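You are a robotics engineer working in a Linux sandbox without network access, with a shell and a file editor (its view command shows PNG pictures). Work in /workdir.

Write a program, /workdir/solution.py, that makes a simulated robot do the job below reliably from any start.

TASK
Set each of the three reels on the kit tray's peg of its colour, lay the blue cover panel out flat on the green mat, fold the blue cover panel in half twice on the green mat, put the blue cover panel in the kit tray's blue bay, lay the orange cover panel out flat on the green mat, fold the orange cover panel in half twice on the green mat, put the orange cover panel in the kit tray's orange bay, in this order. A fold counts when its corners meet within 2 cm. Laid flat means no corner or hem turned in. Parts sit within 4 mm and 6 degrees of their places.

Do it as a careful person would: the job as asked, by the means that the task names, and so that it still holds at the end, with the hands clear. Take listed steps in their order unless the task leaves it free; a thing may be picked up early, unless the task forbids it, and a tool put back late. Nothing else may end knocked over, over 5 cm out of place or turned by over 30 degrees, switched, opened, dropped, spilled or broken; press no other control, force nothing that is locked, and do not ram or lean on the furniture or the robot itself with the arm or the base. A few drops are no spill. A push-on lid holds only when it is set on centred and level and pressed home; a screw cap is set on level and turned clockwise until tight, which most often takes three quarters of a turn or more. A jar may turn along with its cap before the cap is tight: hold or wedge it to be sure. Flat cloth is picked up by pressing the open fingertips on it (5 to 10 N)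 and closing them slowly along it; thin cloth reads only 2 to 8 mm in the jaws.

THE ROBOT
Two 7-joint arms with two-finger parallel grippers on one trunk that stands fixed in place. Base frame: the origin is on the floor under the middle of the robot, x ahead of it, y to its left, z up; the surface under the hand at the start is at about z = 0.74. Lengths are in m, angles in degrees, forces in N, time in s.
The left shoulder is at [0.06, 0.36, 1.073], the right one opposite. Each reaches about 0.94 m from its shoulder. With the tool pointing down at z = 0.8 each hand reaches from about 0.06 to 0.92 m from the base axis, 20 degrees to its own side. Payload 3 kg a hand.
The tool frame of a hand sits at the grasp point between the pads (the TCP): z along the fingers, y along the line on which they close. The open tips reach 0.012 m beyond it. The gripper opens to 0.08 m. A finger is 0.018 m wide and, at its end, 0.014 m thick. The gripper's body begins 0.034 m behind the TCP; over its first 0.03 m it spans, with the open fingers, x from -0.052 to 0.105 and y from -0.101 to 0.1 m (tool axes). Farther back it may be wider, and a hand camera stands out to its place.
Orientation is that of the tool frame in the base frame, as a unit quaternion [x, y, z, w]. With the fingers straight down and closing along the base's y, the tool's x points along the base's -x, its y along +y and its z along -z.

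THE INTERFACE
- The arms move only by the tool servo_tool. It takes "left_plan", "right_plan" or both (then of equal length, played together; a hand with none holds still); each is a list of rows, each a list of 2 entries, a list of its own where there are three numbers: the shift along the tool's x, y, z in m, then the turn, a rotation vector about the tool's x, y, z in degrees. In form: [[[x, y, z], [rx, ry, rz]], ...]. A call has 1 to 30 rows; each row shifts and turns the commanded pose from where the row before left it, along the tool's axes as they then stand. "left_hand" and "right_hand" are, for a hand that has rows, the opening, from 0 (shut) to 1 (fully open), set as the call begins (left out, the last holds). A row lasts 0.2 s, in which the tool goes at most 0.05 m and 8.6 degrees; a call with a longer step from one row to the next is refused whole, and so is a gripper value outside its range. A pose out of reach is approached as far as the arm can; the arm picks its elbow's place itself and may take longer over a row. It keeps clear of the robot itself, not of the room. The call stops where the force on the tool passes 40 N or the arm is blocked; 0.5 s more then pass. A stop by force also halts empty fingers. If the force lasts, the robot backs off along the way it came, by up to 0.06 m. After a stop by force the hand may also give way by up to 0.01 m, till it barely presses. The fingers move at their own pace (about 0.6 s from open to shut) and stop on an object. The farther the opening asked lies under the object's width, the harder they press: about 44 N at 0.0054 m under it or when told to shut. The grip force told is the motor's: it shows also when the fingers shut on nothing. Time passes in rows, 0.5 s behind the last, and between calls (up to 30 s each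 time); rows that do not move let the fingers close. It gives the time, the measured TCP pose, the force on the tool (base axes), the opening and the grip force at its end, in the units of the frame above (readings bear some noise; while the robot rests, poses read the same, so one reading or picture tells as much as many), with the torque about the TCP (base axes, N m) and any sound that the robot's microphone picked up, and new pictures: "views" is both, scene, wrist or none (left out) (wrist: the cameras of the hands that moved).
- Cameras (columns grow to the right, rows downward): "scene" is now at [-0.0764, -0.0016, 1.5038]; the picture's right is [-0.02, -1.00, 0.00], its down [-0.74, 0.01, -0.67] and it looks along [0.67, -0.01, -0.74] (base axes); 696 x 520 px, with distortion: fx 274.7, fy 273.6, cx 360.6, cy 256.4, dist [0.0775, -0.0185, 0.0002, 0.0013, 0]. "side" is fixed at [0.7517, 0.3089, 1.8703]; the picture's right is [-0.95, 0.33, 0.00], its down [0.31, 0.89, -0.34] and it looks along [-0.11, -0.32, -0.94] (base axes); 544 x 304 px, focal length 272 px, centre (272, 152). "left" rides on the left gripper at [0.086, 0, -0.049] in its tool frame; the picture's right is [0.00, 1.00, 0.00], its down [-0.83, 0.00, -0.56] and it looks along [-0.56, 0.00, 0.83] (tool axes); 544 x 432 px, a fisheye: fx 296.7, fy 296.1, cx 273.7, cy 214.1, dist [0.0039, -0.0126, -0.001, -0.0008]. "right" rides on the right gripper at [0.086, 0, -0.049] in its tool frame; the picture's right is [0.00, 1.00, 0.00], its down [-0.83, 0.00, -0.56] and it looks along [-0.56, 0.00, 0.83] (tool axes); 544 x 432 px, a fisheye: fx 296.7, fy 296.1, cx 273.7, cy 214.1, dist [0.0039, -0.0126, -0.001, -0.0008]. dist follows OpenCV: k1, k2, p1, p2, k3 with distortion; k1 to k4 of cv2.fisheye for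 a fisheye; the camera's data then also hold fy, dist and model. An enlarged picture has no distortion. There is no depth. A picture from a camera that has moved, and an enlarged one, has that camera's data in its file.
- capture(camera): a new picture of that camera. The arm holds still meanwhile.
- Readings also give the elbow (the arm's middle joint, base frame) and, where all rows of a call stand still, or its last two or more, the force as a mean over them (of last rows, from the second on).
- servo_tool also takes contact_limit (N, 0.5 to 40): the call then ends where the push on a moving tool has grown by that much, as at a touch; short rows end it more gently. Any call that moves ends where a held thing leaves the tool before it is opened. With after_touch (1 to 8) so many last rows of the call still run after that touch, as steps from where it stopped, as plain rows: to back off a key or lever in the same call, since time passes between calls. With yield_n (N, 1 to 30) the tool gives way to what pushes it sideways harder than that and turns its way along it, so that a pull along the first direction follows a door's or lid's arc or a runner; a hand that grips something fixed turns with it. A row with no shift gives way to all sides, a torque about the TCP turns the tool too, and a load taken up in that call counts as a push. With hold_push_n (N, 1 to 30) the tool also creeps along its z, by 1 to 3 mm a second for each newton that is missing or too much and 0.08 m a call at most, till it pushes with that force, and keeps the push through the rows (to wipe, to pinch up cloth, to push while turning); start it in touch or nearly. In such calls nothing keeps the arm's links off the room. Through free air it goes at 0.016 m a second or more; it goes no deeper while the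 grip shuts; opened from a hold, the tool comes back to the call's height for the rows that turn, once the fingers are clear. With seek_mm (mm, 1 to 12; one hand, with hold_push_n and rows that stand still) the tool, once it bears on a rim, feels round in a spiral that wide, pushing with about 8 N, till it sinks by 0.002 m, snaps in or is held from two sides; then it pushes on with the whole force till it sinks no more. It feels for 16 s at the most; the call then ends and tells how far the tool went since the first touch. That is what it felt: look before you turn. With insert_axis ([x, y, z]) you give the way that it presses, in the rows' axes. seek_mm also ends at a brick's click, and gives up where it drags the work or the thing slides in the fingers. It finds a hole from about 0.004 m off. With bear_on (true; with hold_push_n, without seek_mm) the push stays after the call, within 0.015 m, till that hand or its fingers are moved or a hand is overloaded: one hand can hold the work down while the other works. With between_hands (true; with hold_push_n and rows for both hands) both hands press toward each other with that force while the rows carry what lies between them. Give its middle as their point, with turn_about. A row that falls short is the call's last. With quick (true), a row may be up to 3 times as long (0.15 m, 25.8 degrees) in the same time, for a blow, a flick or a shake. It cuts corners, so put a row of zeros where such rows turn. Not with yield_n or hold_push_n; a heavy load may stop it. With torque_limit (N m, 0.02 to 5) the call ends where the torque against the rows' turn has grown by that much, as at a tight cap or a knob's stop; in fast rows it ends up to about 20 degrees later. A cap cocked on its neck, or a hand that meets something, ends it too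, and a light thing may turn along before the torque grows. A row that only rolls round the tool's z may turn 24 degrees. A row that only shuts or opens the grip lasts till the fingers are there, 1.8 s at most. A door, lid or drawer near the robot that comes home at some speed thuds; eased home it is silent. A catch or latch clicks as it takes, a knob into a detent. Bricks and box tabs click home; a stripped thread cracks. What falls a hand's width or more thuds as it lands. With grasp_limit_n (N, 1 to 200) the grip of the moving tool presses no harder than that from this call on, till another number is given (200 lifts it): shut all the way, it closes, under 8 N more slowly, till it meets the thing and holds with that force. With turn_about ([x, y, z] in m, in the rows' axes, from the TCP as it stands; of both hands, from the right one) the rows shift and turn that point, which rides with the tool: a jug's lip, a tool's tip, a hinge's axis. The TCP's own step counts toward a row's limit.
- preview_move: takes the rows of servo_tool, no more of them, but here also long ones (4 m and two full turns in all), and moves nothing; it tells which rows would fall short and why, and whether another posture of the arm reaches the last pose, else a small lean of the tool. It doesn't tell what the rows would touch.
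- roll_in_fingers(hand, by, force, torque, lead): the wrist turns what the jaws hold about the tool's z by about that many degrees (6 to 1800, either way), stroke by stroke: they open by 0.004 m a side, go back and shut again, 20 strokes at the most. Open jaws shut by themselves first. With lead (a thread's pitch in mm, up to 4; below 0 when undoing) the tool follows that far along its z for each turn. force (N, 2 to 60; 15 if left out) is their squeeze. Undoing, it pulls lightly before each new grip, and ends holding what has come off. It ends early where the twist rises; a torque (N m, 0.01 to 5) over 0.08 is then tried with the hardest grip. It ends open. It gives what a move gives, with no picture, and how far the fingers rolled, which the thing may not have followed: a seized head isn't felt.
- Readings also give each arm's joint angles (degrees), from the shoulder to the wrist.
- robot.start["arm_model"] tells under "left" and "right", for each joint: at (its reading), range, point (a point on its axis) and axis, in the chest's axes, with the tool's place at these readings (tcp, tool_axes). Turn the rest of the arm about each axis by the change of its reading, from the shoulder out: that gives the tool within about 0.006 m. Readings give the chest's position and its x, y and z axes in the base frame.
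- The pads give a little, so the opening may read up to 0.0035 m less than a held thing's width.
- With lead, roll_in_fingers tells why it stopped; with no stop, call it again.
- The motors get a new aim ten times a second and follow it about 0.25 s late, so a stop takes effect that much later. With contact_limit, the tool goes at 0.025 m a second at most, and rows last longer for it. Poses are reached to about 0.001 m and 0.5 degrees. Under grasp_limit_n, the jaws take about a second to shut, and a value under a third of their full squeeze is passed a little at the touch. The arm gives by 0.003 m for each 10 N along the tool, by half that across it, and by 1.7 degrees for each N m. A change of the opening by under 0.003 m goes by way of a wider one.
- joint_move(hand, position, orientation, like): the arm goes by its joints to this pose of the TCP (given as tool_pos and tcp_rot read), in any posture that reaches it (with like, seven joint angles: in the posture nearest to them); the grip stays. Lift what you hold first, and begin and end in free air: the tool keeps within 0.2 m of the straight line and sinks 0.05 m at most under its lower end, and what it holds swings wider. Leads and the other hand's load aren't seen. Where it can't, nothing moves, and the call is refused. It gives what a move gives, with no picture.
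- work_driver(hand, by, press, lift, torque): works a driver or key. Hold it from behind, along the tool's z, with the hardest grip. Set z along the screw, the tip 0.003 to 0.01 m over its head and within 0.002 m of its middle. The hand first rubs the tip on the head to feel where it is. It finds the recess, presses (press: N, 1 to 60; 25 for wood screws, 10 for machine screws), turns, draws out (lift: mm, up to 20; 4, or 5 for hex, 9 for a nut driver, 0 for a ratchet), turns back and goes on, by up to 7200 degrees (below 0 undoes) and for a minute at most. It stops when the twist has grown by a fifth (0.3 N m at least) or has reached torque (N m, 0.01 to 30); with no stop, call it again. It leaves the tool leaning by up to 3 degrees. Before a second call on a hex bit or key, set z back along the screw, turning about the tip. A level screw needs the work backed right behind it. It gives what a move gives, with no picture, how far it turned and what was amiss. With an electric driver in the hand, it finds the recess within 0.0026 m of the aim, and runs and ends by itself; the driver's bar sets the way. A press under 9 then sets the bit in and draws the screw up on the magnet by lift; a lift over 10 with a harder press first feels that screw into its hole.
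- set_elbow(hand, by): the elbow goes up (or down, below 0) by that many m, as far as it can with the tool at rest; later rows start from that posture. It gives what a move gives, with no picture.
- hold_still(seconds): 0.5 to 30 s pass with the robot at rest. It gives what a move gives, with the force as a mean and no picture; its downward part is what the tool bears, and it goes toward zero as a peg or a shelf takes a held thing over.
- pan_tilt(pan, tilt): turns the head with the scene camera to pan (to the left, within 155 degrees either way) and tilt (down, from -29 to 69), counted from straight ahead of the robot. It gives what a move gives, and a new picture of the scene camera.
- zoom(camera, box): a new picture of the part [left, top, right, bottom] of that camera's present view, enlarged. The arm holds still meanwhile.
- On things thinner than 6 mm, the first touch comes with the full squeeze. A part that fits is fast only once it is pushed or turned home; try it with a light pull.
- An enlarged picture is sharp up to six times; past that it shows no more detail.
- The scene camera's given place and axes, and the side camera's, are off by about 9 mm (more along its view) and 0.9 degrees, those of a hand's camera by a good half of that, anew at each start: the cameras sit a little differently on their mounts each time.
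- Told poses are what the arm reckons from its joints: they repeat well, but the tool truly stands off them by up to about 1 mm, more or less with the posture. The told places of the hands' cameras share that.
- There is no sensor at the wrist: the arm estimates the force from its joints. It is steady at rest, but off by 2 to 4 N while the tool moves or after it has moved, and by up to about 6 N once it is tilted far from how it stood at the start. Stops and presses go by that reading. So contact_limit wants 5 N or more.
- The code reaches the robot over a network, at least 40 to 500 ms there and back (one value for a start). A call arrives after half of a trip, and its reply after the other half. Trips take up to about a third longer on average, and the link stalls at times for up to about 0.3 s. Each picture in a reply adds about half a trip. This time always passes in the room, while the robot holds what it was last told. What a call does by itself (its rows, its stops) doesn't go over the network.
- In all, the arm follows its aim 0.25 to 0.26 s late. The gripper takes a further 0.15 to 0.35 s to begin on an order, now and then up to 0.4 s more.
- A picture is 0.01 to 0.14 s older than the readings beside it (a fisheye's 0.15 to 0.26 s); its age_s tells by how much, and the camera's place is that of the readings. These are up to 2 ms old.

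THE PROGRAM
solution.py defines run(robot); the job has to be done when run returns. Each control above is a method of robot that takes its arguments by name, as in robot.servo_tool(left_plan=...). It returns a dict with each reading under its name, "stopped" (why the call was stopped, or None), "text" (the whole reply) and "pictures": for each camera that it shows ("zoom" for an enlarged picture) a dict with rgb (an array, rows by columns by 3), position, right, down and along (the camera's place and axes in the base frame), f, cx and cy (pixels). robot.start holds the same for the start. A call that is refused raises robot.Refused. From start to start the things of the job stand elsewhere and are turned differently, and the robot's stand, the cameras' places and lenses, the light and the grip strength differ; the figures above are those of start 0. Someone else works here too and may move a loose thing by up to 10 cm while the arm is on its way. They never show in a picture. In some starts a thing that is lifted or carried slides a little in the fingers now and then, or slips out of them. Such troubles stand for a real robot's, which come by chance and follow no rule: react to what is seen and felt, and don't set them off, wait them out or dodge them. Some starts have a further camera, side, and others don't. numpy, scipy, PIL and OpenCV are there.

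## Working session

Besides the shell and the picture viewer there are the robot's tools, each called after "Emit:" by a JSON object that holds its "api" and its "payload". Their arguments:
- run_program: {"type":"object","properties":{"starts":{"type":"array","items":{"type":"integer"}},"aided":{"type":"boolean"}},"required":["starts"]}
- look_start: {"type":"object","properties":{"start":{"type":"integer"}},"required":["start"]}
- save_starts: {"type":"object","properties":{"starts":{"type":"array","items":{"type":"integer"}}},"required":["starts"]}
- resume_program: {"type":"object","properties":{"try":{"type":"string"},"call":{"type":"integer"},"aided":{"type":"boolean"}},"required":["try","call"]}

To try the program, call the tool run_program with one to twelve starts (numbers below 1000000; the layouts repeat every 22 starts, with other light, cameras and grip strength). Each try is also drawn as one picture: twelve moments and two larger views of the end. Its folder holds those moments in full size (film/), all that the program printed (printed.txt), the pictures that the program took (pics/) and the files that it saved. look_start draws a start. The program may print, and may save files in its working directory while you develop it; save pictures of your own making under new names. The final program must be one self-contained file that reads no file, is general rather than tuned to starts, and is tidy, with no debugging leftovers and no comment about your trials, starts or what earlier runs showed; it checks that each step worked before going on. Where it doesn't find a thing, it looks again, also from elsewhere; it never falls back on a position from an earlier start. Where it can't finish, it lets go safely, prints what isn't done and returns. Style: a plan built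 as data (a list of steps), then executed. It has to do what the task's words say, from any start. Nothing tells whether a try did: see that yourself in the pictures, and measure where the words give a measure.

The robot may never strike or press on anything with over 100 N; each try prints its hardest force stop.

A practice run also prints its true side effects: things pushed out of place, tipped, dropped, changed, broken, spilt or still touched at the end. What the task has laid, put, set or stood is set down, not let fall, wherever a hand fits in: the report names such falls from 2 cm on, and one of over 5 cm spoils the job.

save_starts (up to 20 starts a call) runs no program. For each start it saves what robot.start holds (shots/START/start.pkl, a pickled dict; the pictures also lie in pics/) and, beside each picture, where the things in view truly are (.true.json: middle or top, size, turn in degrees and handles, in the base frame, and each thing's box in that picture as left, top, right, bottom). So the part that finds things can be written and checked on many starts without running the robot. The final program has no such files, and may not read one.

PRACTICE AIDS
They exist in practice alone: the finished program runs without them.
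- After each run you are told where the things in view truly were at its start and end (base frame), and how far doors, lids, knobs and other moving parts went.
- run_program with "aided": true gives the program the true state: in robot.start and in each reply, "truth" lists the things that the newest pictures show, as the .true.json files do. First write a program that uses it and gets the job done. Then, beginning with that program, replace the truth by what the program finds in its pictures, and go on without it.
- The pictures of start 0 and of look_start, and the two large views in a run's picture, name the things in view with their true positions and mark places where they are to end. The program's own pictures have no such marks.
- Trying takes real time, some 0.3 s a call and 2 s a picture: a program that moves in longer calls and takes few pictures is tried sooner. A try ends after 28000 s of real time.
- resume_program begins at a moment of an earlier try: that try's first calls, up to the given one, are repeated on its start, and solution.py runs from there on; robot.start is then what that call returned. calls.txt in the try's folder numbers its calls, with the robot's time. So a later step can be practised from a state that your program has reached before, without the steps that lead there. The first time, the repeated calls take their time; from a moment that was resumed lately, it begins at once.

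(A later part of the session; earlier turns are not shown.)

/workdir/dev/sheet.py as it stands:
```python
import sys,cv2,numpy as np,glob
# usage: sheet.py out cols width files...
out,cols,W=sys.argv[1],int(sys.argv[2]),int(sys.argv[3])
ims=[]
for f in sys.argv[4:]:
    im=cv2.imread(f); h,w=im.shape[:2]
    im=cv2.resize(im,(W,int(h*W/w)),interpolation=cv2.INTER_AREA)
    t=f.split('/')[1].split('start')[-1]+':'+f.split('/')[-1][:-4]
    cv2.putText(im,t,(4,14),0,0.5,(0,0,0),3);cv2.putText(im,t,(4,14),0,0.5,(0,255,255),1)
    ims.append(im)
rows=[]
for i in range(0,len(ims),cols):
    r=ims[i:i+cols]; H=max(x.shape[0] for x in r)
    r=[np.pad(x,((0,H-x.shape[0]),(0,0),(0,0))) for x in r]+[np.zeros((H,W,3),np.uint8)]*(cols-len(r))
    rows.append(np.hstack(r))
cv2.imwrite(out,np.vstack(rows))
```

```bash
cd /workdir; for s in 18 0 1; do echo "--- $s"; grep -v "take \|mounted\|== set reel\|see orange @2[78]" runs/046_start$s/trace.txt | sed 's/| F open/|/; s/size/sz/' | cut -c1-170 | head -48; done
```

```text
--- 18
[10 t12 w20] == find the mat True
[67 t92 w160] == make room on the mat True
[68 t92 w162] see orange @178,350 yaw -8.4 sz 297,347 area 0.990 diag 431,447 | 1.0 299,160,-2 337,499,-2 58,538,-1 20,199,1 top2
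[72 t98 w172] press l:245,391,11 y-9 r0.68 F7 w79.9
[73 t101 w179] slid l:340,434,11 y0 r0.77 F8 w79.9
[75 t104 w183] slide True to 280,385 8
[77 t104 w186] see blue @-93,314 yaw 5.0 sz 295,350 area 0.986 diag 437,426 | 0.98 -218,484,-49 -209,144,-29 57,154,0 34,495,-1 top2
[82 t113 w195] press l:27,315,11 y5 r0.48 F8 w79.9
[83 t115 w202] slid l:105,303,11 y-0 r0.55 F8 w79.9
[85 t118 w206] slide True to -15,314 -5
[86 t118 w207] see blue @-18,322 yaw -4.4 sz 297,348 area 0.995 diag 434,449 | 1.0 -150,501,-2 -165,162,0 116,140,0 131,481,0 top1
[91 t126 w217] press r:-9,171,13 y85 r0.61 F5 w79.9
[92 t132 w235] slid r:21,-148,13 y90 r0.47 F8 w79.9
[94 t135 w240] slide True to 0,-0 4
[95 t135 w242] see blue @2,3 yaw 0.6 sz 298,351 area 1.012 diag 439,450 | 1.0 -146,173,0 -134,-169,0 148,-167,0 135,174,2 top2
[96 t135 w243] see blue @1,2 yaw 0.5 sz 298,351 area 1.009 diag 439,450 | 1.0 -146,173,0 -134,-169,0 148,-167,0 135,174,2 top2
[96 t135 w243] == lay the blue panel out flat on the mat True
[98 t135 w246] see blue @2,2 yaw 0.5 sz 298,351 area 1.012 diag 439,450 | 1.0 -146,173,0 -134,-169,0 148,-167,0 135,174,2 top2
[99 t135 w248] see blue @2,2 yaw 0.5 sz 299,350 area 1.009 diag 439,450 | 1.0 -146,173,0 -134,-169,0 148,-167,0 135,174,2 top2
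[105 t146 w262] press l:-105,3,14 y1 r0.55 F8 w55.1 r:125,6,15 y181 r0.62 F6 w55.1
[107 t153 w286] pinch l:-103,3,14 y1 r0.55 F10 w7.3 r:125,6,15 y181 r0.62 F9 w1.9
[114 t167 w328] above blue @3,-0 yaw 2.8 sz 303,168 area 0.485 | H near -21,-4 far -20,7 ang -1.0 top23
[118 t173 w339] press r:-120,-10,13 y93 r0.41 F10 w54.8
[119 t174 w342] STOP scoop row 2 (right hand): the force on the tool passed its limit at 40 N (t r:-116,-10,13 y93 r0.41 F3 w45.9
[125 t182 w366] STOP scoop row 2 (right hand): the force on the tool passed its limit at 40 N (t r:-95,-9,14 y93 r0.43 F2 w2.2
[126 t183 w369] scoop r:-94,-8,14 y93 r0.43 F3 w2.2
[128 t189 w398] see blue @60,62 yaw 33.5 sz 314,191 area 0.475 diag 310,336 | H near -7,-4 far -30,-3 ang -147.0 top99
[133 t196 w429] above blue @-12,16 yaw 36.5 sz 157,181 area 0.260 | Q MAX 34 -14,-6,1 5,3,2 -11,-1,0 19,4,0 top32
[133 t196 w429] == fold the blue panel in half twice True
[140 t207 w458] press r:36,51,14 y127 r0.57 F7 w48.9
[146 t214 w494] scoop r:18,39,14 y127 r0.55 F8 w6.5
[152 t227 w568] above blue @188,-375 yaw 2.8 sz 139,182 area 0.226 | Q MAX 73 -23,3,2 -22,-4,2 -5,9,2 49,-8,4 top35
[152 t227 w568] == put the blue panel in its bay True
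[158 t235 w586] press l:150,384,11 y1 r0.58 F6 w79.7
[159 t241 w622] slid l:-131,385,11 y-0 r0.31 F9 w79.7
[161 t246 w648] slide True to 0,384 -1
[162 t246 w650] see orange @-2,383 yaw -0.5 sz 297,348 area 0.995 diag 435,448 | 1.0 144,209,-2 137,551,-2 -145,553,-1 -139,212,-2 top0
[167 t255 w676] press r:-22,283,11 y90 r0.69 F6 w79.9
[168 t257 w691] slid r:-35,216,11 y90 r0.63 F7 w79.9
[170 t260 w700] slide True to -15,315 1
[171 t260 w703] see orange @-6,328 yaw 1.9 sz 299,333 area 0.906 diag 408,425 | 0.95 127,199,1 126,483,-2 -156,487,-1 -120,156,0 top20
[171 t260 w703] slide False to 0,0 -2
[176 t270 w724] press l:11,439,12 y-88 r0.44 F7 w79.7
[177 t274 w756] slid l:18,216,12 y-90 r0.50 F6 w79.4
[179 t277 w766] slide True to -2,98 -1
[180 t277 w768] see orange @-2,213 yaw -2.6 sz 312,143 area 0.362 diag 292,318 | 0.38 127,186,17 135,260,-2 -145,284,-1 -120,154,0 top35
[186 t287 w808] press r:17,182,15 y87 r0.64 F8 w79.9
[187 t292 w848] STOP slide row 22 (right hand): the force on the tool passed its limit at 40 N ( r:-15,46,12 y28 r0.52 F1 w79.9
--- 0
[10 t14 w23] == find the mat True
[89 t152 w232] tray 71,-395 113 goal 68,-395 112 {'name': 'kit tray', 'centre': [0.66, -0.378, 0.775], 'sz': [0.236, 0.412, 0.07], 'yaw': 113.0, 'tilt': 0, 'foot_top_z': 
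[89 t152 w232] == make room on the mat True
[90 t152 w234] see orange @211,318 yaw 3.7 sz 295,347 area 0.985 diag 431,446 | 1.0 368,157,-2 334,496,-2 53,476,1 87,138,0 top2
[94 t161 w243] press l:161,325,11 y4 r0.69 F5 w79.9
[95 t164 w251] slid l:230,394,11 y-0 r0.76 F8 w79.9
[97 t168 w255] slide True to 280,385 -4
[99 t168 w259] see blue @-80,320 yaw -4.6 sz 299,350 area 1.016 diag 442,450 | 1.0 -207,503,-5 -214,163,-31 51,136,0 73,477,-1 top1
[103 t176 w267] press l:50,309,11 y-5 r0.58 F4 w79.9
[104 t178 w272] slid l:115,316,11 y0 r0.65 F7 w79.9
[106 t182 w276] slide True to -15,315 5
[107 t182 w278] see blue @-14,317 yaw -0.3 sz 299,348 area 1.003 diag 436,448 | 1.0 -158,487,-2 -152,148,0 130,143,0 124,485,0 top4
[112 t192 w289] press r:-4,168,13 y90 r0.76 F4 w79.9
[113 t198 w310] slid r:10,-147,13 y90 r0.59 F9 w79.9
[115 t202 w316] slide True to 0,0 0
[116 t202 w318] see blue @-1,4 yaw 0.4 sz 298,351 area 1.015 diag 439,450 | 1.0 -148,174,0 -137,-167,0 144,-166,0 133,175,2 top2
[117 t202 w319] see blue @-1,3 yaw 0.4 sz 298,349 area 1.009 diag 439,450 | 1.0 -148,174,0 -137,-167,0 144,-166,0 133,175,2 top2
[117 t202 w319] == lay the blue panel out flat on the mat True
[119 t202 w323] see blue @-0,4 yaw 0.5 sz 298,351 area 1.015 diag 439,450 | 1.0 -148,174,0 -137,-167,0 144,-166,0 133,175,2 top2
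[120 t202 w325] see blue @-1,3 yaw 0.4 sz 298,350 area 1.009 diag 439,450 | 1.0 -148,174,0 -137,-167,0 144,-166,0 133,175,2 top2
[127 t218 w340] press l:122,8,14 y-180 r0.74 F6 w55.1 r:-106,5,14 y1 r0.57 F7 w55.1
[129 t224 w359] pinch l:123,9,14 y-179 r0.74 F6 w2.0 r:-106,6,15 y1 r0.57 F7 w7.4
[136 t242 w406] above blue @-7,7 yaw 4.0 sz 290,189 area 0.517 | H near 3,8 far 1,-29 ang 7.6 top19
[141 t251 w427] press r:-123,-4,13 y94 r0.55 F6 w55.1
[148 t262 w483] scoop r:-97,-3,13 y94 r0.57 F8 w2.2
[150 t268 w524] see blue @68,41 yaw 27.6 sz 320,195 area 0.499 diag 323,323 | H near -14,-18 far -9,18 ang -153.1 top100
[155 t276 w546] above blue @-1,17 yaw 35.8 sz 153,187 area 0.267 | Q MAX 46 18,-9,2 8,-13,2 -17,20,4 -8,1,0 top26
[155 t276 w546] == fold the blue panel in half twice True
[163 t291 w568] press r:47,52,13 y126 r0.72 F5 w49.0
[169 t300 w609] scoop r:28,38,14 y125 r0.69 F4 w3.1
[175 t313 w754] above blue @168,-347 yaw 19.5 sz 157,191 area 0.259 | Q MAX 31 -9,8,17 3,-8,7 0,13,3 7,-14,2 top38
[175 t313 w754] == put the blue panel in its bay True
[181 t324 w777] press l:158,382,11 y-0 r0.69 F5 w79.9
[182 t329 w805] slid l:-120,384,11 y-0 r0.41 F6 w79.9
[184 t333 w812] slide True to 0,382 1
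[185 t333 w815] see orange @1,386 yaw 0.0 sz 295,347 area 0.993 diag 434,447 | 1.0 148,213,-2 138,554,-2 -144,554,-1 -134,213,-2 top0
[190 t342 w829] press l:-19,286,11 y-90 r0.52 F4 w79.9
[191 t344 w839] slid l:-34,215,11 y-90 r0.51 F5 w79.9
[193 t348 w848] slide True to -15,315 0
[194 t348 w850] see orange @-7,271 yaw 5.8 sz 298,210 area 0.510 diag 326,349 | 0.95 133,198,0 120,485,-2 -162,483,-1 -124,160,0 top19
[194 t348 w851] slide False to 0,0 84
[194 t348 w851] slide False to -2,81 59
[198 t357 w869] press l:47,328,11 y-84 r0.58 F4 w79.9
[199 t360 w892] slid l:11,240,11 y-51 r0.55 F5 w79.9
[201 t363 w904] slide True to -4,163 34
[202 t363 w907] see orange @-25,280 yaw 2.5 sz 306,243 area 0.554 diag 294,345 | 0.58 134,200,1 31,393,-2 -127,395,1 -124,160,0 top39
[206 t372 w933] press r:-9,181,14 y92 r0.76 F4 w79.9
[207 t377 w969] STOP slide row 22 (right hand): the force on the tool passed its limit at 40 N ( r:61,71,12 y150 r0.74 F0 w79.9
--- 1
[10 t12 w22] == find the mat True
[71 t98 w176] tray 136,-375 -104 goal 131,-373 -105 {'name': 'kit tray', 'centre': [0.574, -0.508, 0.775], 'sz': [0.236, 0.412, 0.07], 'yaw': -104.0, 'tilt': 0, 'foot_top
[71 t98 w176] == make room on the mat True
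[72 t98 w178] see orange @158,344 yaw 12.5 sz 294,347 area 0.984 diag 431,443 | 1.0 335,207,-2 251,537,-2 -24,476,1 60,146,0 top3
[77 t106 w193] press l:253,375,11 y12 r0.65 F5 w80.1
[78 t109 w205] slid l:380,395,11 y0 r0.77 F9 w80.1
[80 t112 w208] slide True to 280,385 -13
[82 t112 w212] see blue @-84,331 yaw 2.9 sz 293,350 area 0.996 diag 435,432 | 1.0 -216,501,-37 -210,161,-24 61,165,0 46,506,-1 top1
[86 t120 w220] press r:37,297,12 y183 r0.67 F5 w80.1
[87 t122 w225] slid r:104,277,11 y180 r0.70 F10 w79.8
[89 t126 w229] slide True to -15,315 -3
[90 t126 w231] see blue @-18,322 yaw -1.8 sz 297,348 area 0.998 diag 435,449 | 1.0 -160,494,-2 -160,154,0 122,145,0 122,486,-1 top1
[94 t133 w241] press r:-12,171,14 y88 r0.54 F4 w80.1
[95 t139 w264] slid r:11,-148,13 y90 r0.40 F7 w80.1
[97 t142 w268] slide True to 0,0 2
[98 t142 w270] see blue @1,3 yaw 0.5 sz 299,351 area 1.016 diag 439,449 | 1.0 -148,172,0 -137,-169,0 144,-168,0 133,173,2 top2
[99 t142 w271] see blue @0,2 yaw 0.3 sz 298,350 area 1.010 diag 439,450 | 1.0 -148,172,0 -137,-169,0 144,-168,0 133,173,2 top2
[99 t142 w271] == lay the blue panel out flat on the mat True
[101 t142 w274] see blue @0,2 yaw 0.5 sz 299,350 area 1.016 diag 439,449 | 1.0 -148,172,0 -137,-169,0 144,-168,0 133,173,2 top2
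[102 t142 w276] see blue @0,3 yaw 0.4 sz 298,350 area 1.010 diag 439,450 | 1.0 -148,172,0 -137,-169,0 144,-168,0 133,173,2 top2
[109 t154 w288] press l:-106,3,14 y1 r0.56 F8 w54.9 r:124,6,14 y181 r0.56 F6 w54.9
[111 t160 w304] pinch l:-104,3,15 y1 r0.57 F7 w8.0 r:124,8,15 y181 r0.56 F7 w1.8
[118 t174 w342] above blue @-6,10 yaw 3.2 sz 298,185 area 0.523 | H near 12,13 far 9,-29 ang 6.9 top18
[122 t181 w350] press r:-129,3,13 y93 r0.34 F8 w54.6
[123 t182 w353] STOP scoop row 2 (right hand): the force on the tool passed its limit at 40 N (t r:-124,3,13 y93 r0.34 F2 w45.5
[125 t186 w361] STOP scoop row 2 (right hand): the force on the tool passed its limit at 40 N (t r:-121,4,14 y93 r0.35 F0 w36.7
[127 t188 w370] STOP scoop row 2 (right hand): the force on the tool passed its limit at 40 N (t r:-117,4,14 y93 r0.35 F0 w27.6
[130 t192 w388] STOP scoop row 2 (right hand): the force on the tool passed its limit at 40 N (t r:-108,5,15 y93 r0.36 F0 w9.1
[132 t195 w396] STOP scoop row 2 (right hand): the force on the tool passed its limit at 40 N (t r:-105,6,14 y93 r0.36 F2 w2.4
[133 t196 w400] scoop r:-104,6,14 y93 r0.36 F1 w2.4
[135 t202 w426] see blue @48,62 yaw 30.3 sz 310,121 area 0.276 diag 291,322 | H near -23,-30 far -6,15 ang -150.1 top111
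[140 t209 w459] above blue @-9,0 yaw 38.4 sz 147,185 area 0.259 | Q MAX 20 -4,6,7 -3,-10,1 0,10,1 7,-6,0 top29
[140 t209 w459] == fold the blue panel in half twice True
[146 t218 w484] press r:36,36,13 y-52 r0.49 F7 w48.6
[150 t224 w515] STOP scoop row 2 (right hand): the held thing left the tool; the commanded pose  r:21,23,14 y-52 r0.47 F0 w10.1
[153 t228 w531] scoop r:19,22,14 y-52 r0.47 F5 w3.2
[159 t241 w599] above blue @23,-344 yaw 166.8 sz 149,191 area 0.271 | Q MAX 54 -25,11,22 -10,-11,2 12,6,2 23,-6,2 top42
[159 t241 w599] == put the blue panel in its bay True
[165 t249 w619] press l:150,382,11 y1 r0.54 F5 w80.1
[166 t254 w654] slid l:-130,383,11 y0 r0.28 F8 w80.1
[167 t256 w668] SHORT lift ached as far as the arm can: row 2 (row 2: the arm would meet the robot's body; short by 0.036 m and 0.0 degrees) right_tool_pos: [0.5305, -0.4
[168 t257 w669] SHORT travel ached as far as the arm can: row 1 (row 1: the arm would meet the robot's body; short by 0.074 m and 12.0 degrees) right_tool_pos: [0.5304, -
[168 t257 w669] slide TROUBLE the left hand fell short of [  0.53    0.185   1.17  -70.      0.      0.   ] l:-131,383,45 y-0 r0.27 F-0 w80.1
[170 t259 w672] SHORT lift ached as far as the arm can: row 1 (row 1: the arm would meet the robot's body; short by 0.037 m and 0.0 degrees) right_tool_pos: [0.5304, -0.4
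[170 t259 w672] == lay the orange panel out flat on the mat False
[171 t259 w673] SHORT lift ached as far as the arm can: row 1 (row 1: the arm would meet the robot's body; short by 0.037 m and 0.0 degrees) right_tool_pos: [0.5304, -0.4
[172 t260 w675] SHORT travel ached as far as the arm can: row 1 (row 1: the arm would meet the robot's body; short by 0.074 m and 12.0 degrees) right_tool_pos: [0.5304, -
[174 t262 w677] SHORT lift ached as far as the arm can: row 1 (row 1: the arm would meet the robot's body; short by 0.037 m and 0.0 degrees) right_tool_pos: [0.5304, -0.4
```

```bash
cd /workdir && for s in 3 2 20 10; do echo "--- $s"; grep -v "mounted\|== set reel\|see orange @2[78]" runs/046_start$s/trace.txt | sed 's/| F open/|/; s/size/sz/' | cut -c1-170 | tail -n +3 | head -34; done
```

```text
--- 3
[33 t56 w81] take blue r:183,109,36 y213 r0.79 F2 w35.1
[42 t73 w99] take blue r:210,-29,41 y-7 r0.75 F1 w35.6
[51 t89 w131] STOP travel row 5 (right hand): the arm was blocked (forearm on something outside 
[52 t93 w134] STOP travel row 2 (right hand): the arm was blocked (forearm on something outside 
[53 t94 w136] STOP travel row 3 (right hand): the arm was blocked (forearm on something outside 
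[53 t94 w136] == clear the hands False
--- 2
[32 t43 w66] take blue r:78,-13,42 y72 r0.62 F0 w35.5
[47 t65 w96] take orange r:268,-76,40 y73 r0.74 F1 w35.1
[57 t78 w126] == make room on the mat True
[58 t78 w128] see orange @175,319 yaw 9.8 sz 295,347 area 0.988 diag 431,444 | 1.0 348,175,-2 281,509,-2 3,461,0 71,127,0 top3
[62 t84 w138] press l:269,366,11 y10 r0.65 F4 w80.0
[63 t87 w154] slid l:381,414,11 y-0 r0.77 F5 w80.0
[65 t90 w159] slide True to 280,385 -10
[67 t90 w164] see blue @-61,344 yaw 6.3 sz 292,346 area 0.894 diag 437,385 | 1.0 -221,498,-47 -204,160,-7 76,186,2 33,525,-1 top2
[73 t101 w182] press l:25,293,11 y6 r0.40 F6 w80.0
[74 t102 w188] slid l:65,256,11 y-0 r0.45 F5 w80.0
[76 t105 w193] slide True to -15,315 -6
[77 t105 w194] see blue @-40,312 yaw 1.6 sz 296,346 area 0.981 diag 433,426 | 1.0 -182,491,-2 -179,150,-2 103,145,0 100,485,-1 top2
[83 t115 w208] press r:-16,162,14 y92 r0.69 F4 w80.0
[84 t121 w229] slid r:19,-148,14 y90 r0.49 F7 w80.0
[86 t124 w234] slide True to 0,0 -2
[87 t124 w236] see blue @2,11 yaw -3.2 sz 300,351 area 1.011 diag 438,450 | 1.0 -135,189,0 -144,-152,0 138,-167,0 146,174,2 top2
[88 t124 w237] see blue @1,10 yaw -3.2 sz 298,350 area 1.007 diag 438,449 | 1.0 -135,189,0 -144,-152,0 138,-167,0 146,174,2 top2
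[88 t124 w237] == lay the blue panel out flat on the mat True
[90 t124 w241] see blue @2,10 yaw -3.1 sz 299,351 area 1.011 diag 438,449 | 1.0 -135,189,0 -144,-152,0 138,-167,0 146,174,2 top2
[91 t124 w242] see blue @1,10 yaw -3.1 sz 298,350 area 1.007 diag 438,449 | 1.0 -135,189,0 -144,-152,0 138,-167,0 146,174,2 top2
[97 t136 w255] STOP sink row 7 (left hand): the force on the tool passed its limit at 40 N (th l:-105,17,15 y-3 r0.39 F-0 w55.0 r:125,6,15 y177 r0.66 F0 w55.0
[98 t138 w260] STOP sink row 4 (left hand): the force on the tool passed its limit at 40 N (th l:-106,17,16 y-3 r0.39 F1 w55.0 r:125,6,15 y177 r0.66 F2 w55.0
[99 t138 w263] STOP sink row 1 (left hand): the force on the tool passed its limit at 40 N (th l:-106,17,15 y-3 r0.39 F0 w55.0 r:125,6,15 y177 r0.66 F2 w55.0
[99 t138 w263] press l:-106,17,15 y-3 r0.39 F0 w55.0 r:125,6,15 y177 r0.66 F2 w55.0
[101 t145 w275] pinch TROUBLE the fingers did not get hold of the cloth l:-106,17,15 y-3 r0.39 F-0 w0.0 r:125,6,15 y177 r0.66 F1 w0.0
[105 t149 w284] == fold the blue panel in half twice False
[106 t152 w285] == clear the hands True
--- 20
[34 t50 w75] take orange r:246,-141,37 y197 r0.81 F2 w35.7
[43 t63 w91] take orange r:119,-141,42 y110 r0.69 F2 w35.7
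[59 t85 w130] take blue l:292,83,38 y-197 r0.86 F-0 w35.6
[69 t102 w156] take blue r:119,-1,42 y120 r0.75 F2 w34.9
[90 t132 w214] tray 89,-389 116 goal 87,-384 117 {'name': 'kit tray', 'centre': [0.678, -0.371, 0.775], 'sz': [0.236, 0.412, 0.07], 'yaw': 116.0, 'tilt': 0, 'foot_top_z':
[90 t132 w214] == make room on the mat True
[91 t132 w215] see orange @216,315 yaw 19.3 sz 295,347 area 0.987 diag 432,443 | 1.0 409,201,-2 288,519,-2 22,426,0 143,107,0 top2
[95 t140 w225] press l:166,308,11 y19 r0.70 F6 w79.7
[96 t143 w232] slid l:230,393,11 y0 r0.76 F8 w79.7
[98 t146 w236] slide True to 280,385 -19
[100 t146 w240] see blue @-91,305 yaw 0.1 sz 291,350 area 1.002 diag 437,436 | 0.99 -212,486,-31 -203,147,-43 48,133,0 53,474,-1 top1
[105 t154 w249] press l:29,305,11 y0 r0.56 F4 w79.7
[106 t157 w255] slid l:106,305,11 y-0 r0.64 F8 w79.7
[108 t160 w259] slide True to -15,305 -0
[109 t160 w262] see blue @-15,312 yaw -3.3 sz 300,348 area 1.003 diag 435,449 | 1.0 -151,488,-2 -160,148,0 122,132,0 131,473,-1 top6
[113 t167 w270] press r:-4,161,13 y87 r0.75 F6 w79.8
[114 t173 w289] slid r:20,-148,13 y90 r0.59 F6 w79.7
[116 t177 w295] slide True to 0,0 3
[117 t177 w296] see blue @-14,5 yaw 5.6 sz 299,350 area 1.003 diag 436,448 | 1.0 -175,159,0 -132,-176,0 146,-152,0 104,187,2 top5
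[121 t185 w305] press r:7,-3,13 y6 r0.65 F7 w79.4
[122 t186 w308] slid r:19,-9,13 y-0 r0.66 F5 w79.2
[124 t189 w312] slide True to 0,0 -6
[125 t189 w316] see blue @-13,5 yaw 5.6 sz 298,349 area 1.001 diag 436,448 | 1.0 -174,159,0 -132,-176,0 147,-152,0 104,187,2 top5
[129 t196 w325] press r:7,-3,13 y6 r0.65 F4 w79.7
[130 t197 w328] slid r:19,-9,13 y0 r0.66 F8 w79.4
[132 t201 w331] slide True to 0,0 -6
[133 t201 w333] see blue @-11,4 yaw 5.6 sz 294,348 area 0.984 diag 434,442 | 1.0 -168,155,0 -133,-175,0 147,-153,0 105,185,2 top11
[137 t208 w343] press r:10,-4,13 y6 r0.65 F5 w79.7
[138 t208 w345] slid r:19,-7,13 y0 r0.66 F6 w79.2
[140 t212 w348] slide True to 0,0 -6
[141 t212 w350] see blue @-11,3 yaw 5.4 sz 292,346 area 0.973 diag 432,438 | 1.0 -165,154,0 -133,-174,0 147,-154,0 106,183,2 top14
[145 t219 w359] press r:10,-5,13 y6 r0.65 F4 w79.7
[146 t220 w361] slid r:18,-8,13 y0 r0.66 F8 w79.2
[148 t223 w365] slide True to 0,0 -5
--- 10
[33 t50 w78] take blue r:194,75,36 y206 r0.80 F1 w35.1
[42 t63 w95] take blue r:119,81,41 y89 r0.74 F-0 w34.5
[59 t89 w146] take orange r:258,8,37 y200 r0.84 F2 w34.8
[68 t103 w169] take orange r:199,-100,39 y73 r0.75 F2 w35.4
[89 t132 w223] tray 87,-332 91 goal 85,-331 91 {'name': 'kit tray', 'centre': [0.677, -0.416, 0.775], 'sz': [0.236, 0.412, 0.07], 'yaw': 91.0, 'tilt': 0, 'foot_top_z': [0
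[89 t132 w223] == make room on the mat True
[90 t132 w225] see orange @171,306 yaw 6.0 sz 295,348 area 0.990 diag 432,444 | 1.0 335,149,-2 291,487,-2 10,459,1 54,121,0 top3
[94 t140 w234] press l:129,332,11 y6 r0.67 F3 w80.0
[95 t143 w244] slid l:241,413,11 y0 r0.77 F9 w80.0
[97 t147 w247] slide True to 280,385 -6
[99 t147 w251] see blue @-90,304 yaw 3.8 sz 297,349 area 1.005 diag 438,435 | 0.99 -213,474,-42 -207,134,-24 64,143,0 42,483,-1 top1
[104 t155 w266] press l:31,302,11 y4 r0.58 F6 w80.0
[105 t158 w273] slid l:105,294,11 y0 r0.65 F7 w80.0
[107 t161 w277] slide True to -15,304 -4
[108 t161 w279] see blue @-15,308 yaw -1.8 sz 296,349 area 0.995 diag 435,449 | 1.0 -153,482,-2 -154,142,0 128,133,0 128,474,0 top1
[113 t170 w287] press l:-40,179,13 y-91 r0.56 F3 w80.0
[114 t175 w308] slid l:-18,-130,13 y-90 r0.77 F8 w80.0
[116 t179 w312] slide True to 0,-0 2
[117 t179 w313] see blue @6,1 yaw -1.5 sz 298,350 area 1.005 diag 436,450 | 1.0 -134,175,0 -133,-166,0 149,-173,0 145,168,2 top3
[121 t186 w324] press r:-4,1,14 y-2 r0.59 F7 w79.8
[122 t187 w327] slid r:-8,1,14 y0 r0.59 F4 w79.5
[124 t191 w330] slide True to 0,0 2
[125 t191 w331] see blue @5,0 yaw -1.0 sz 295,351 area 0.999 diag 435,447 | 1.0 -134,174,0 -133,-166,0 148,-172,0 143,167,1 top4
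[129 t198 w338] press r:-4,-0,14 y-1 r0.59 F7 w79.5
[130 t199 w340] slid r:-9,0,13 y-0 r0.59 F6 w79.5
[132 t202 w344] slide True to 0,0 1
[133 t202 w345] see blue @5,0 yaw -0.9 sz 295,351 area 0.998 diag 435,446 | 1.0 -134,174,0 -133,-166,0 148,-171,0 143,167,1 top4
[137 t210 w353] press r:-5,0,13 y-1 r0.59 F6 w79.5
[138 t210 w357] slid r:-9,0,14 y0 r0.59 F4 w79.5
[140 t214 w361] slide True to 0,0 1
[141 t214 w362] see blue @5,1 yaw -1.0 sz 294,351 area 0.995 diag 435,447 | 1.0 -135,174,0 -133,-166,0 148,-171,0 142,166,1 top4
[142 t214 w364] see blue @4,0 yaw -1.2 sz 294,349 area 0.991 diag 434,448 | 1.0 -135,174,0 -133,-166,0 148,-171,0 142,166,1 top4
[142 t214 w364] == lay the blue panel out flat on the mat True
[144 t214 w367] see blue @5,1 yaw -1.0 sz 294,351 area 0.994 diag 435,447 | 1.0 -135,174,0 -133,-166,0 148,-171,0 142,166,1 top4
```

```bash
cd /workdir && rm -f dev/s.png && python3 dev/sheet.py dev/s.png 4 480 $(for s in 18 0 1; do ls runs/046_start$s/my_*see_from_above.png | head -1;  ls runs/046_start$s/my_*.png | grep -B1 see_from_above | sed -n '4p' ; ls runs/046_start$s/my_*see_from_above.png | tail -2; done); ls runs/046_start18/my_*.png | tail -22 | xargs -n1 basename | tr '\n' ' '
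```

```text
my_068_see_panel.png my_076_see_panel.png my_077_see_panel.png my_086_see_panel.png my_095_see_panel.png my_096_see_panel.png my_097_see_panel.png my_098_see_panel.png my_099_see_panel.png my_114_see_from_above.png my_128_see_panel.png my_133_see_from_above.png my_135_overview.png my_152_see_from_above.png my_154_see_panel.png my_162_see_panel.png my_171_see_panel.png my_180_see_panel.png my_190_see_panel.png my_200_see_panel.png my_208_see_panel.png my_216_see_panel.png 
```

View /workdir/dev/s.png

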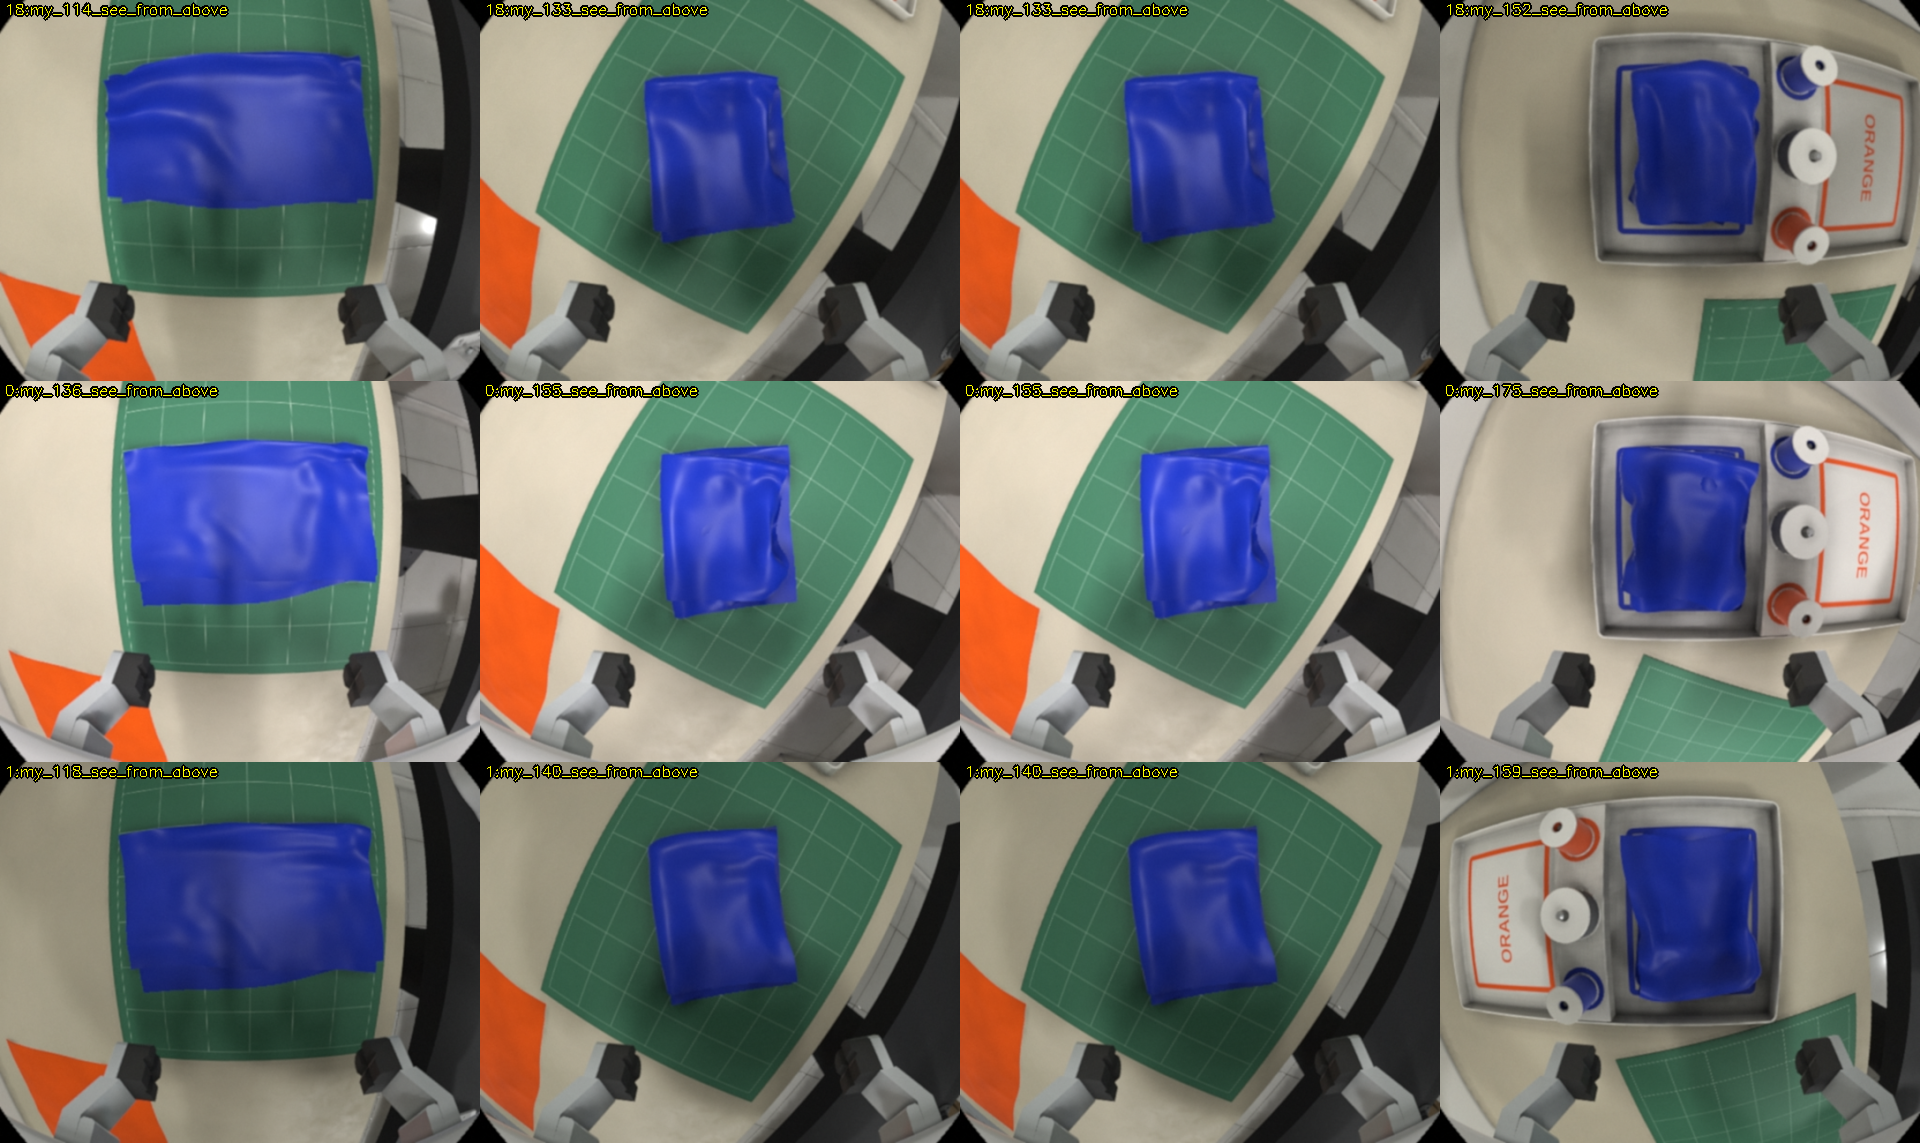

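```bash
cd /workdir && ls runs | sed 's/_start.*//' | sort | uniq -c | tr '\n' ' '; for r in 032 033 040 041 042; do d=$(ls -d runs/${r}_* | head -1); echo $d $(ls $d/pics | grep png | tr '\n' ' '); done; python3 -c "import mujoco" 2>&1 | tail -1
```

```text
      1 003       1 004       1 005       1 006       1 007       1 008       1 009       2 010       1 011       4 013       4 014       1 015       1 016       1 017       1 018       1 019       1 020       1 021       1 022       1 023       1 024       1 025       4 026       2 027       2 028       6 029       2 030       6 031       6 032       6 033       6 034       8 035      12 037       2 038      12 039      12 040      12 041      12 042       8 043       1 044       6 045       8 046 runs/032_start106 000_left.png 000_right.png 000_scene.png 000_side.png 024_left.png 035_scene.png 046_left.png 051_zoom.png 060_zoom.png 065_left.png 072_zoom.png
runs/033_start106 000_left.png 000_right.png 000_scene.png 000_side.png 024_left.png 037_scene.png 050_left.png 055_zoom.png 065_zoom.png 070_left.png 073_right.png 078_zoom.png
runs/040_start106 000_left.png 000_right.png 000_scene.png 000_side.png 024_left.png 035_scene.png 053_zoom.png 063_zoom.png 065_zoom.png 069_zoom.png 072_zoom.png 075_zoom.png 078_zoom.png 083_zoom.png
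runs/041_start106 000_left.png 000_right.png 000_scene.png 000_side.png 024_left.png 037_scene.png 054_zoom.png 063_left.png 073_zoom.png 076_zoom.png 082_zoom.png
runs/042_start106 000_left.png 000_right.png 000_scene.png 000_side.png 024_left.png 037_scene.png 055_zoom.png 073_zoom.png 076_left.png 081_zoom.png 091_left.png 093_right.png 101_left.png 104_right.png 106_zoom.png
```

```bash
cd /workdir && rm -f dev/s.png && python3 - <<'E'
import cv2, numpy as np
a=cv2.imread('runs/046_start18/my_076_see_panel.png'); print(a.shape)
fs=['runs/032_start106/060_zoom.png','runs/032_start106/065_left.png','runs/033_start106/070_left.png','runs/041_start106/063_left.png']
ims=[cv2.resize(cv2.imread(f),(800,600)) for f in fs]
cv2.imwrite('dev/s.png',np.vstack([np.hstack(ims[:2]),np.hstack(ims[2:])]))
E
```

```text
(517, 696, 3)[ WARN:0@0.022] global loadsave.cpp:275 findDecoder imread_('runs/032_start106/060_zoom.png'): can't open/read file: check file path/integrity
Traceback (most recent call last):
  File "<stdin>", line 4, in <module>
cv2.error: OpenCV(4.12.0) /io/opencv/modules/imgproc/src/resize.cpp:4208: error: (-215:Assertion failed) !ssize.empty() in function 'resize'
```

View /workdir/dev/s.png

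```text
The path /workdir/dev/s.png does not exist. Please provide a valid path.
```

```bash
cd /workdir && python3 - <<'E'
import cv2, numpy as np
fs=['runs/032_start106/pics/060_zoom.png','runs/032_start106/pics/065_left.png','runs/033_start106/pics/070_left.png','runs/041_start106/pics/063_left.png']
ims=[cv2.resize(cv2.imread(f),(800,600)) for f in fs]
cv2.imwrite('dev/s.png',np.vstack([np.hstack(ims[:2]),np.hstack(ims[2:])]))
E
```

```text
(no output)
```

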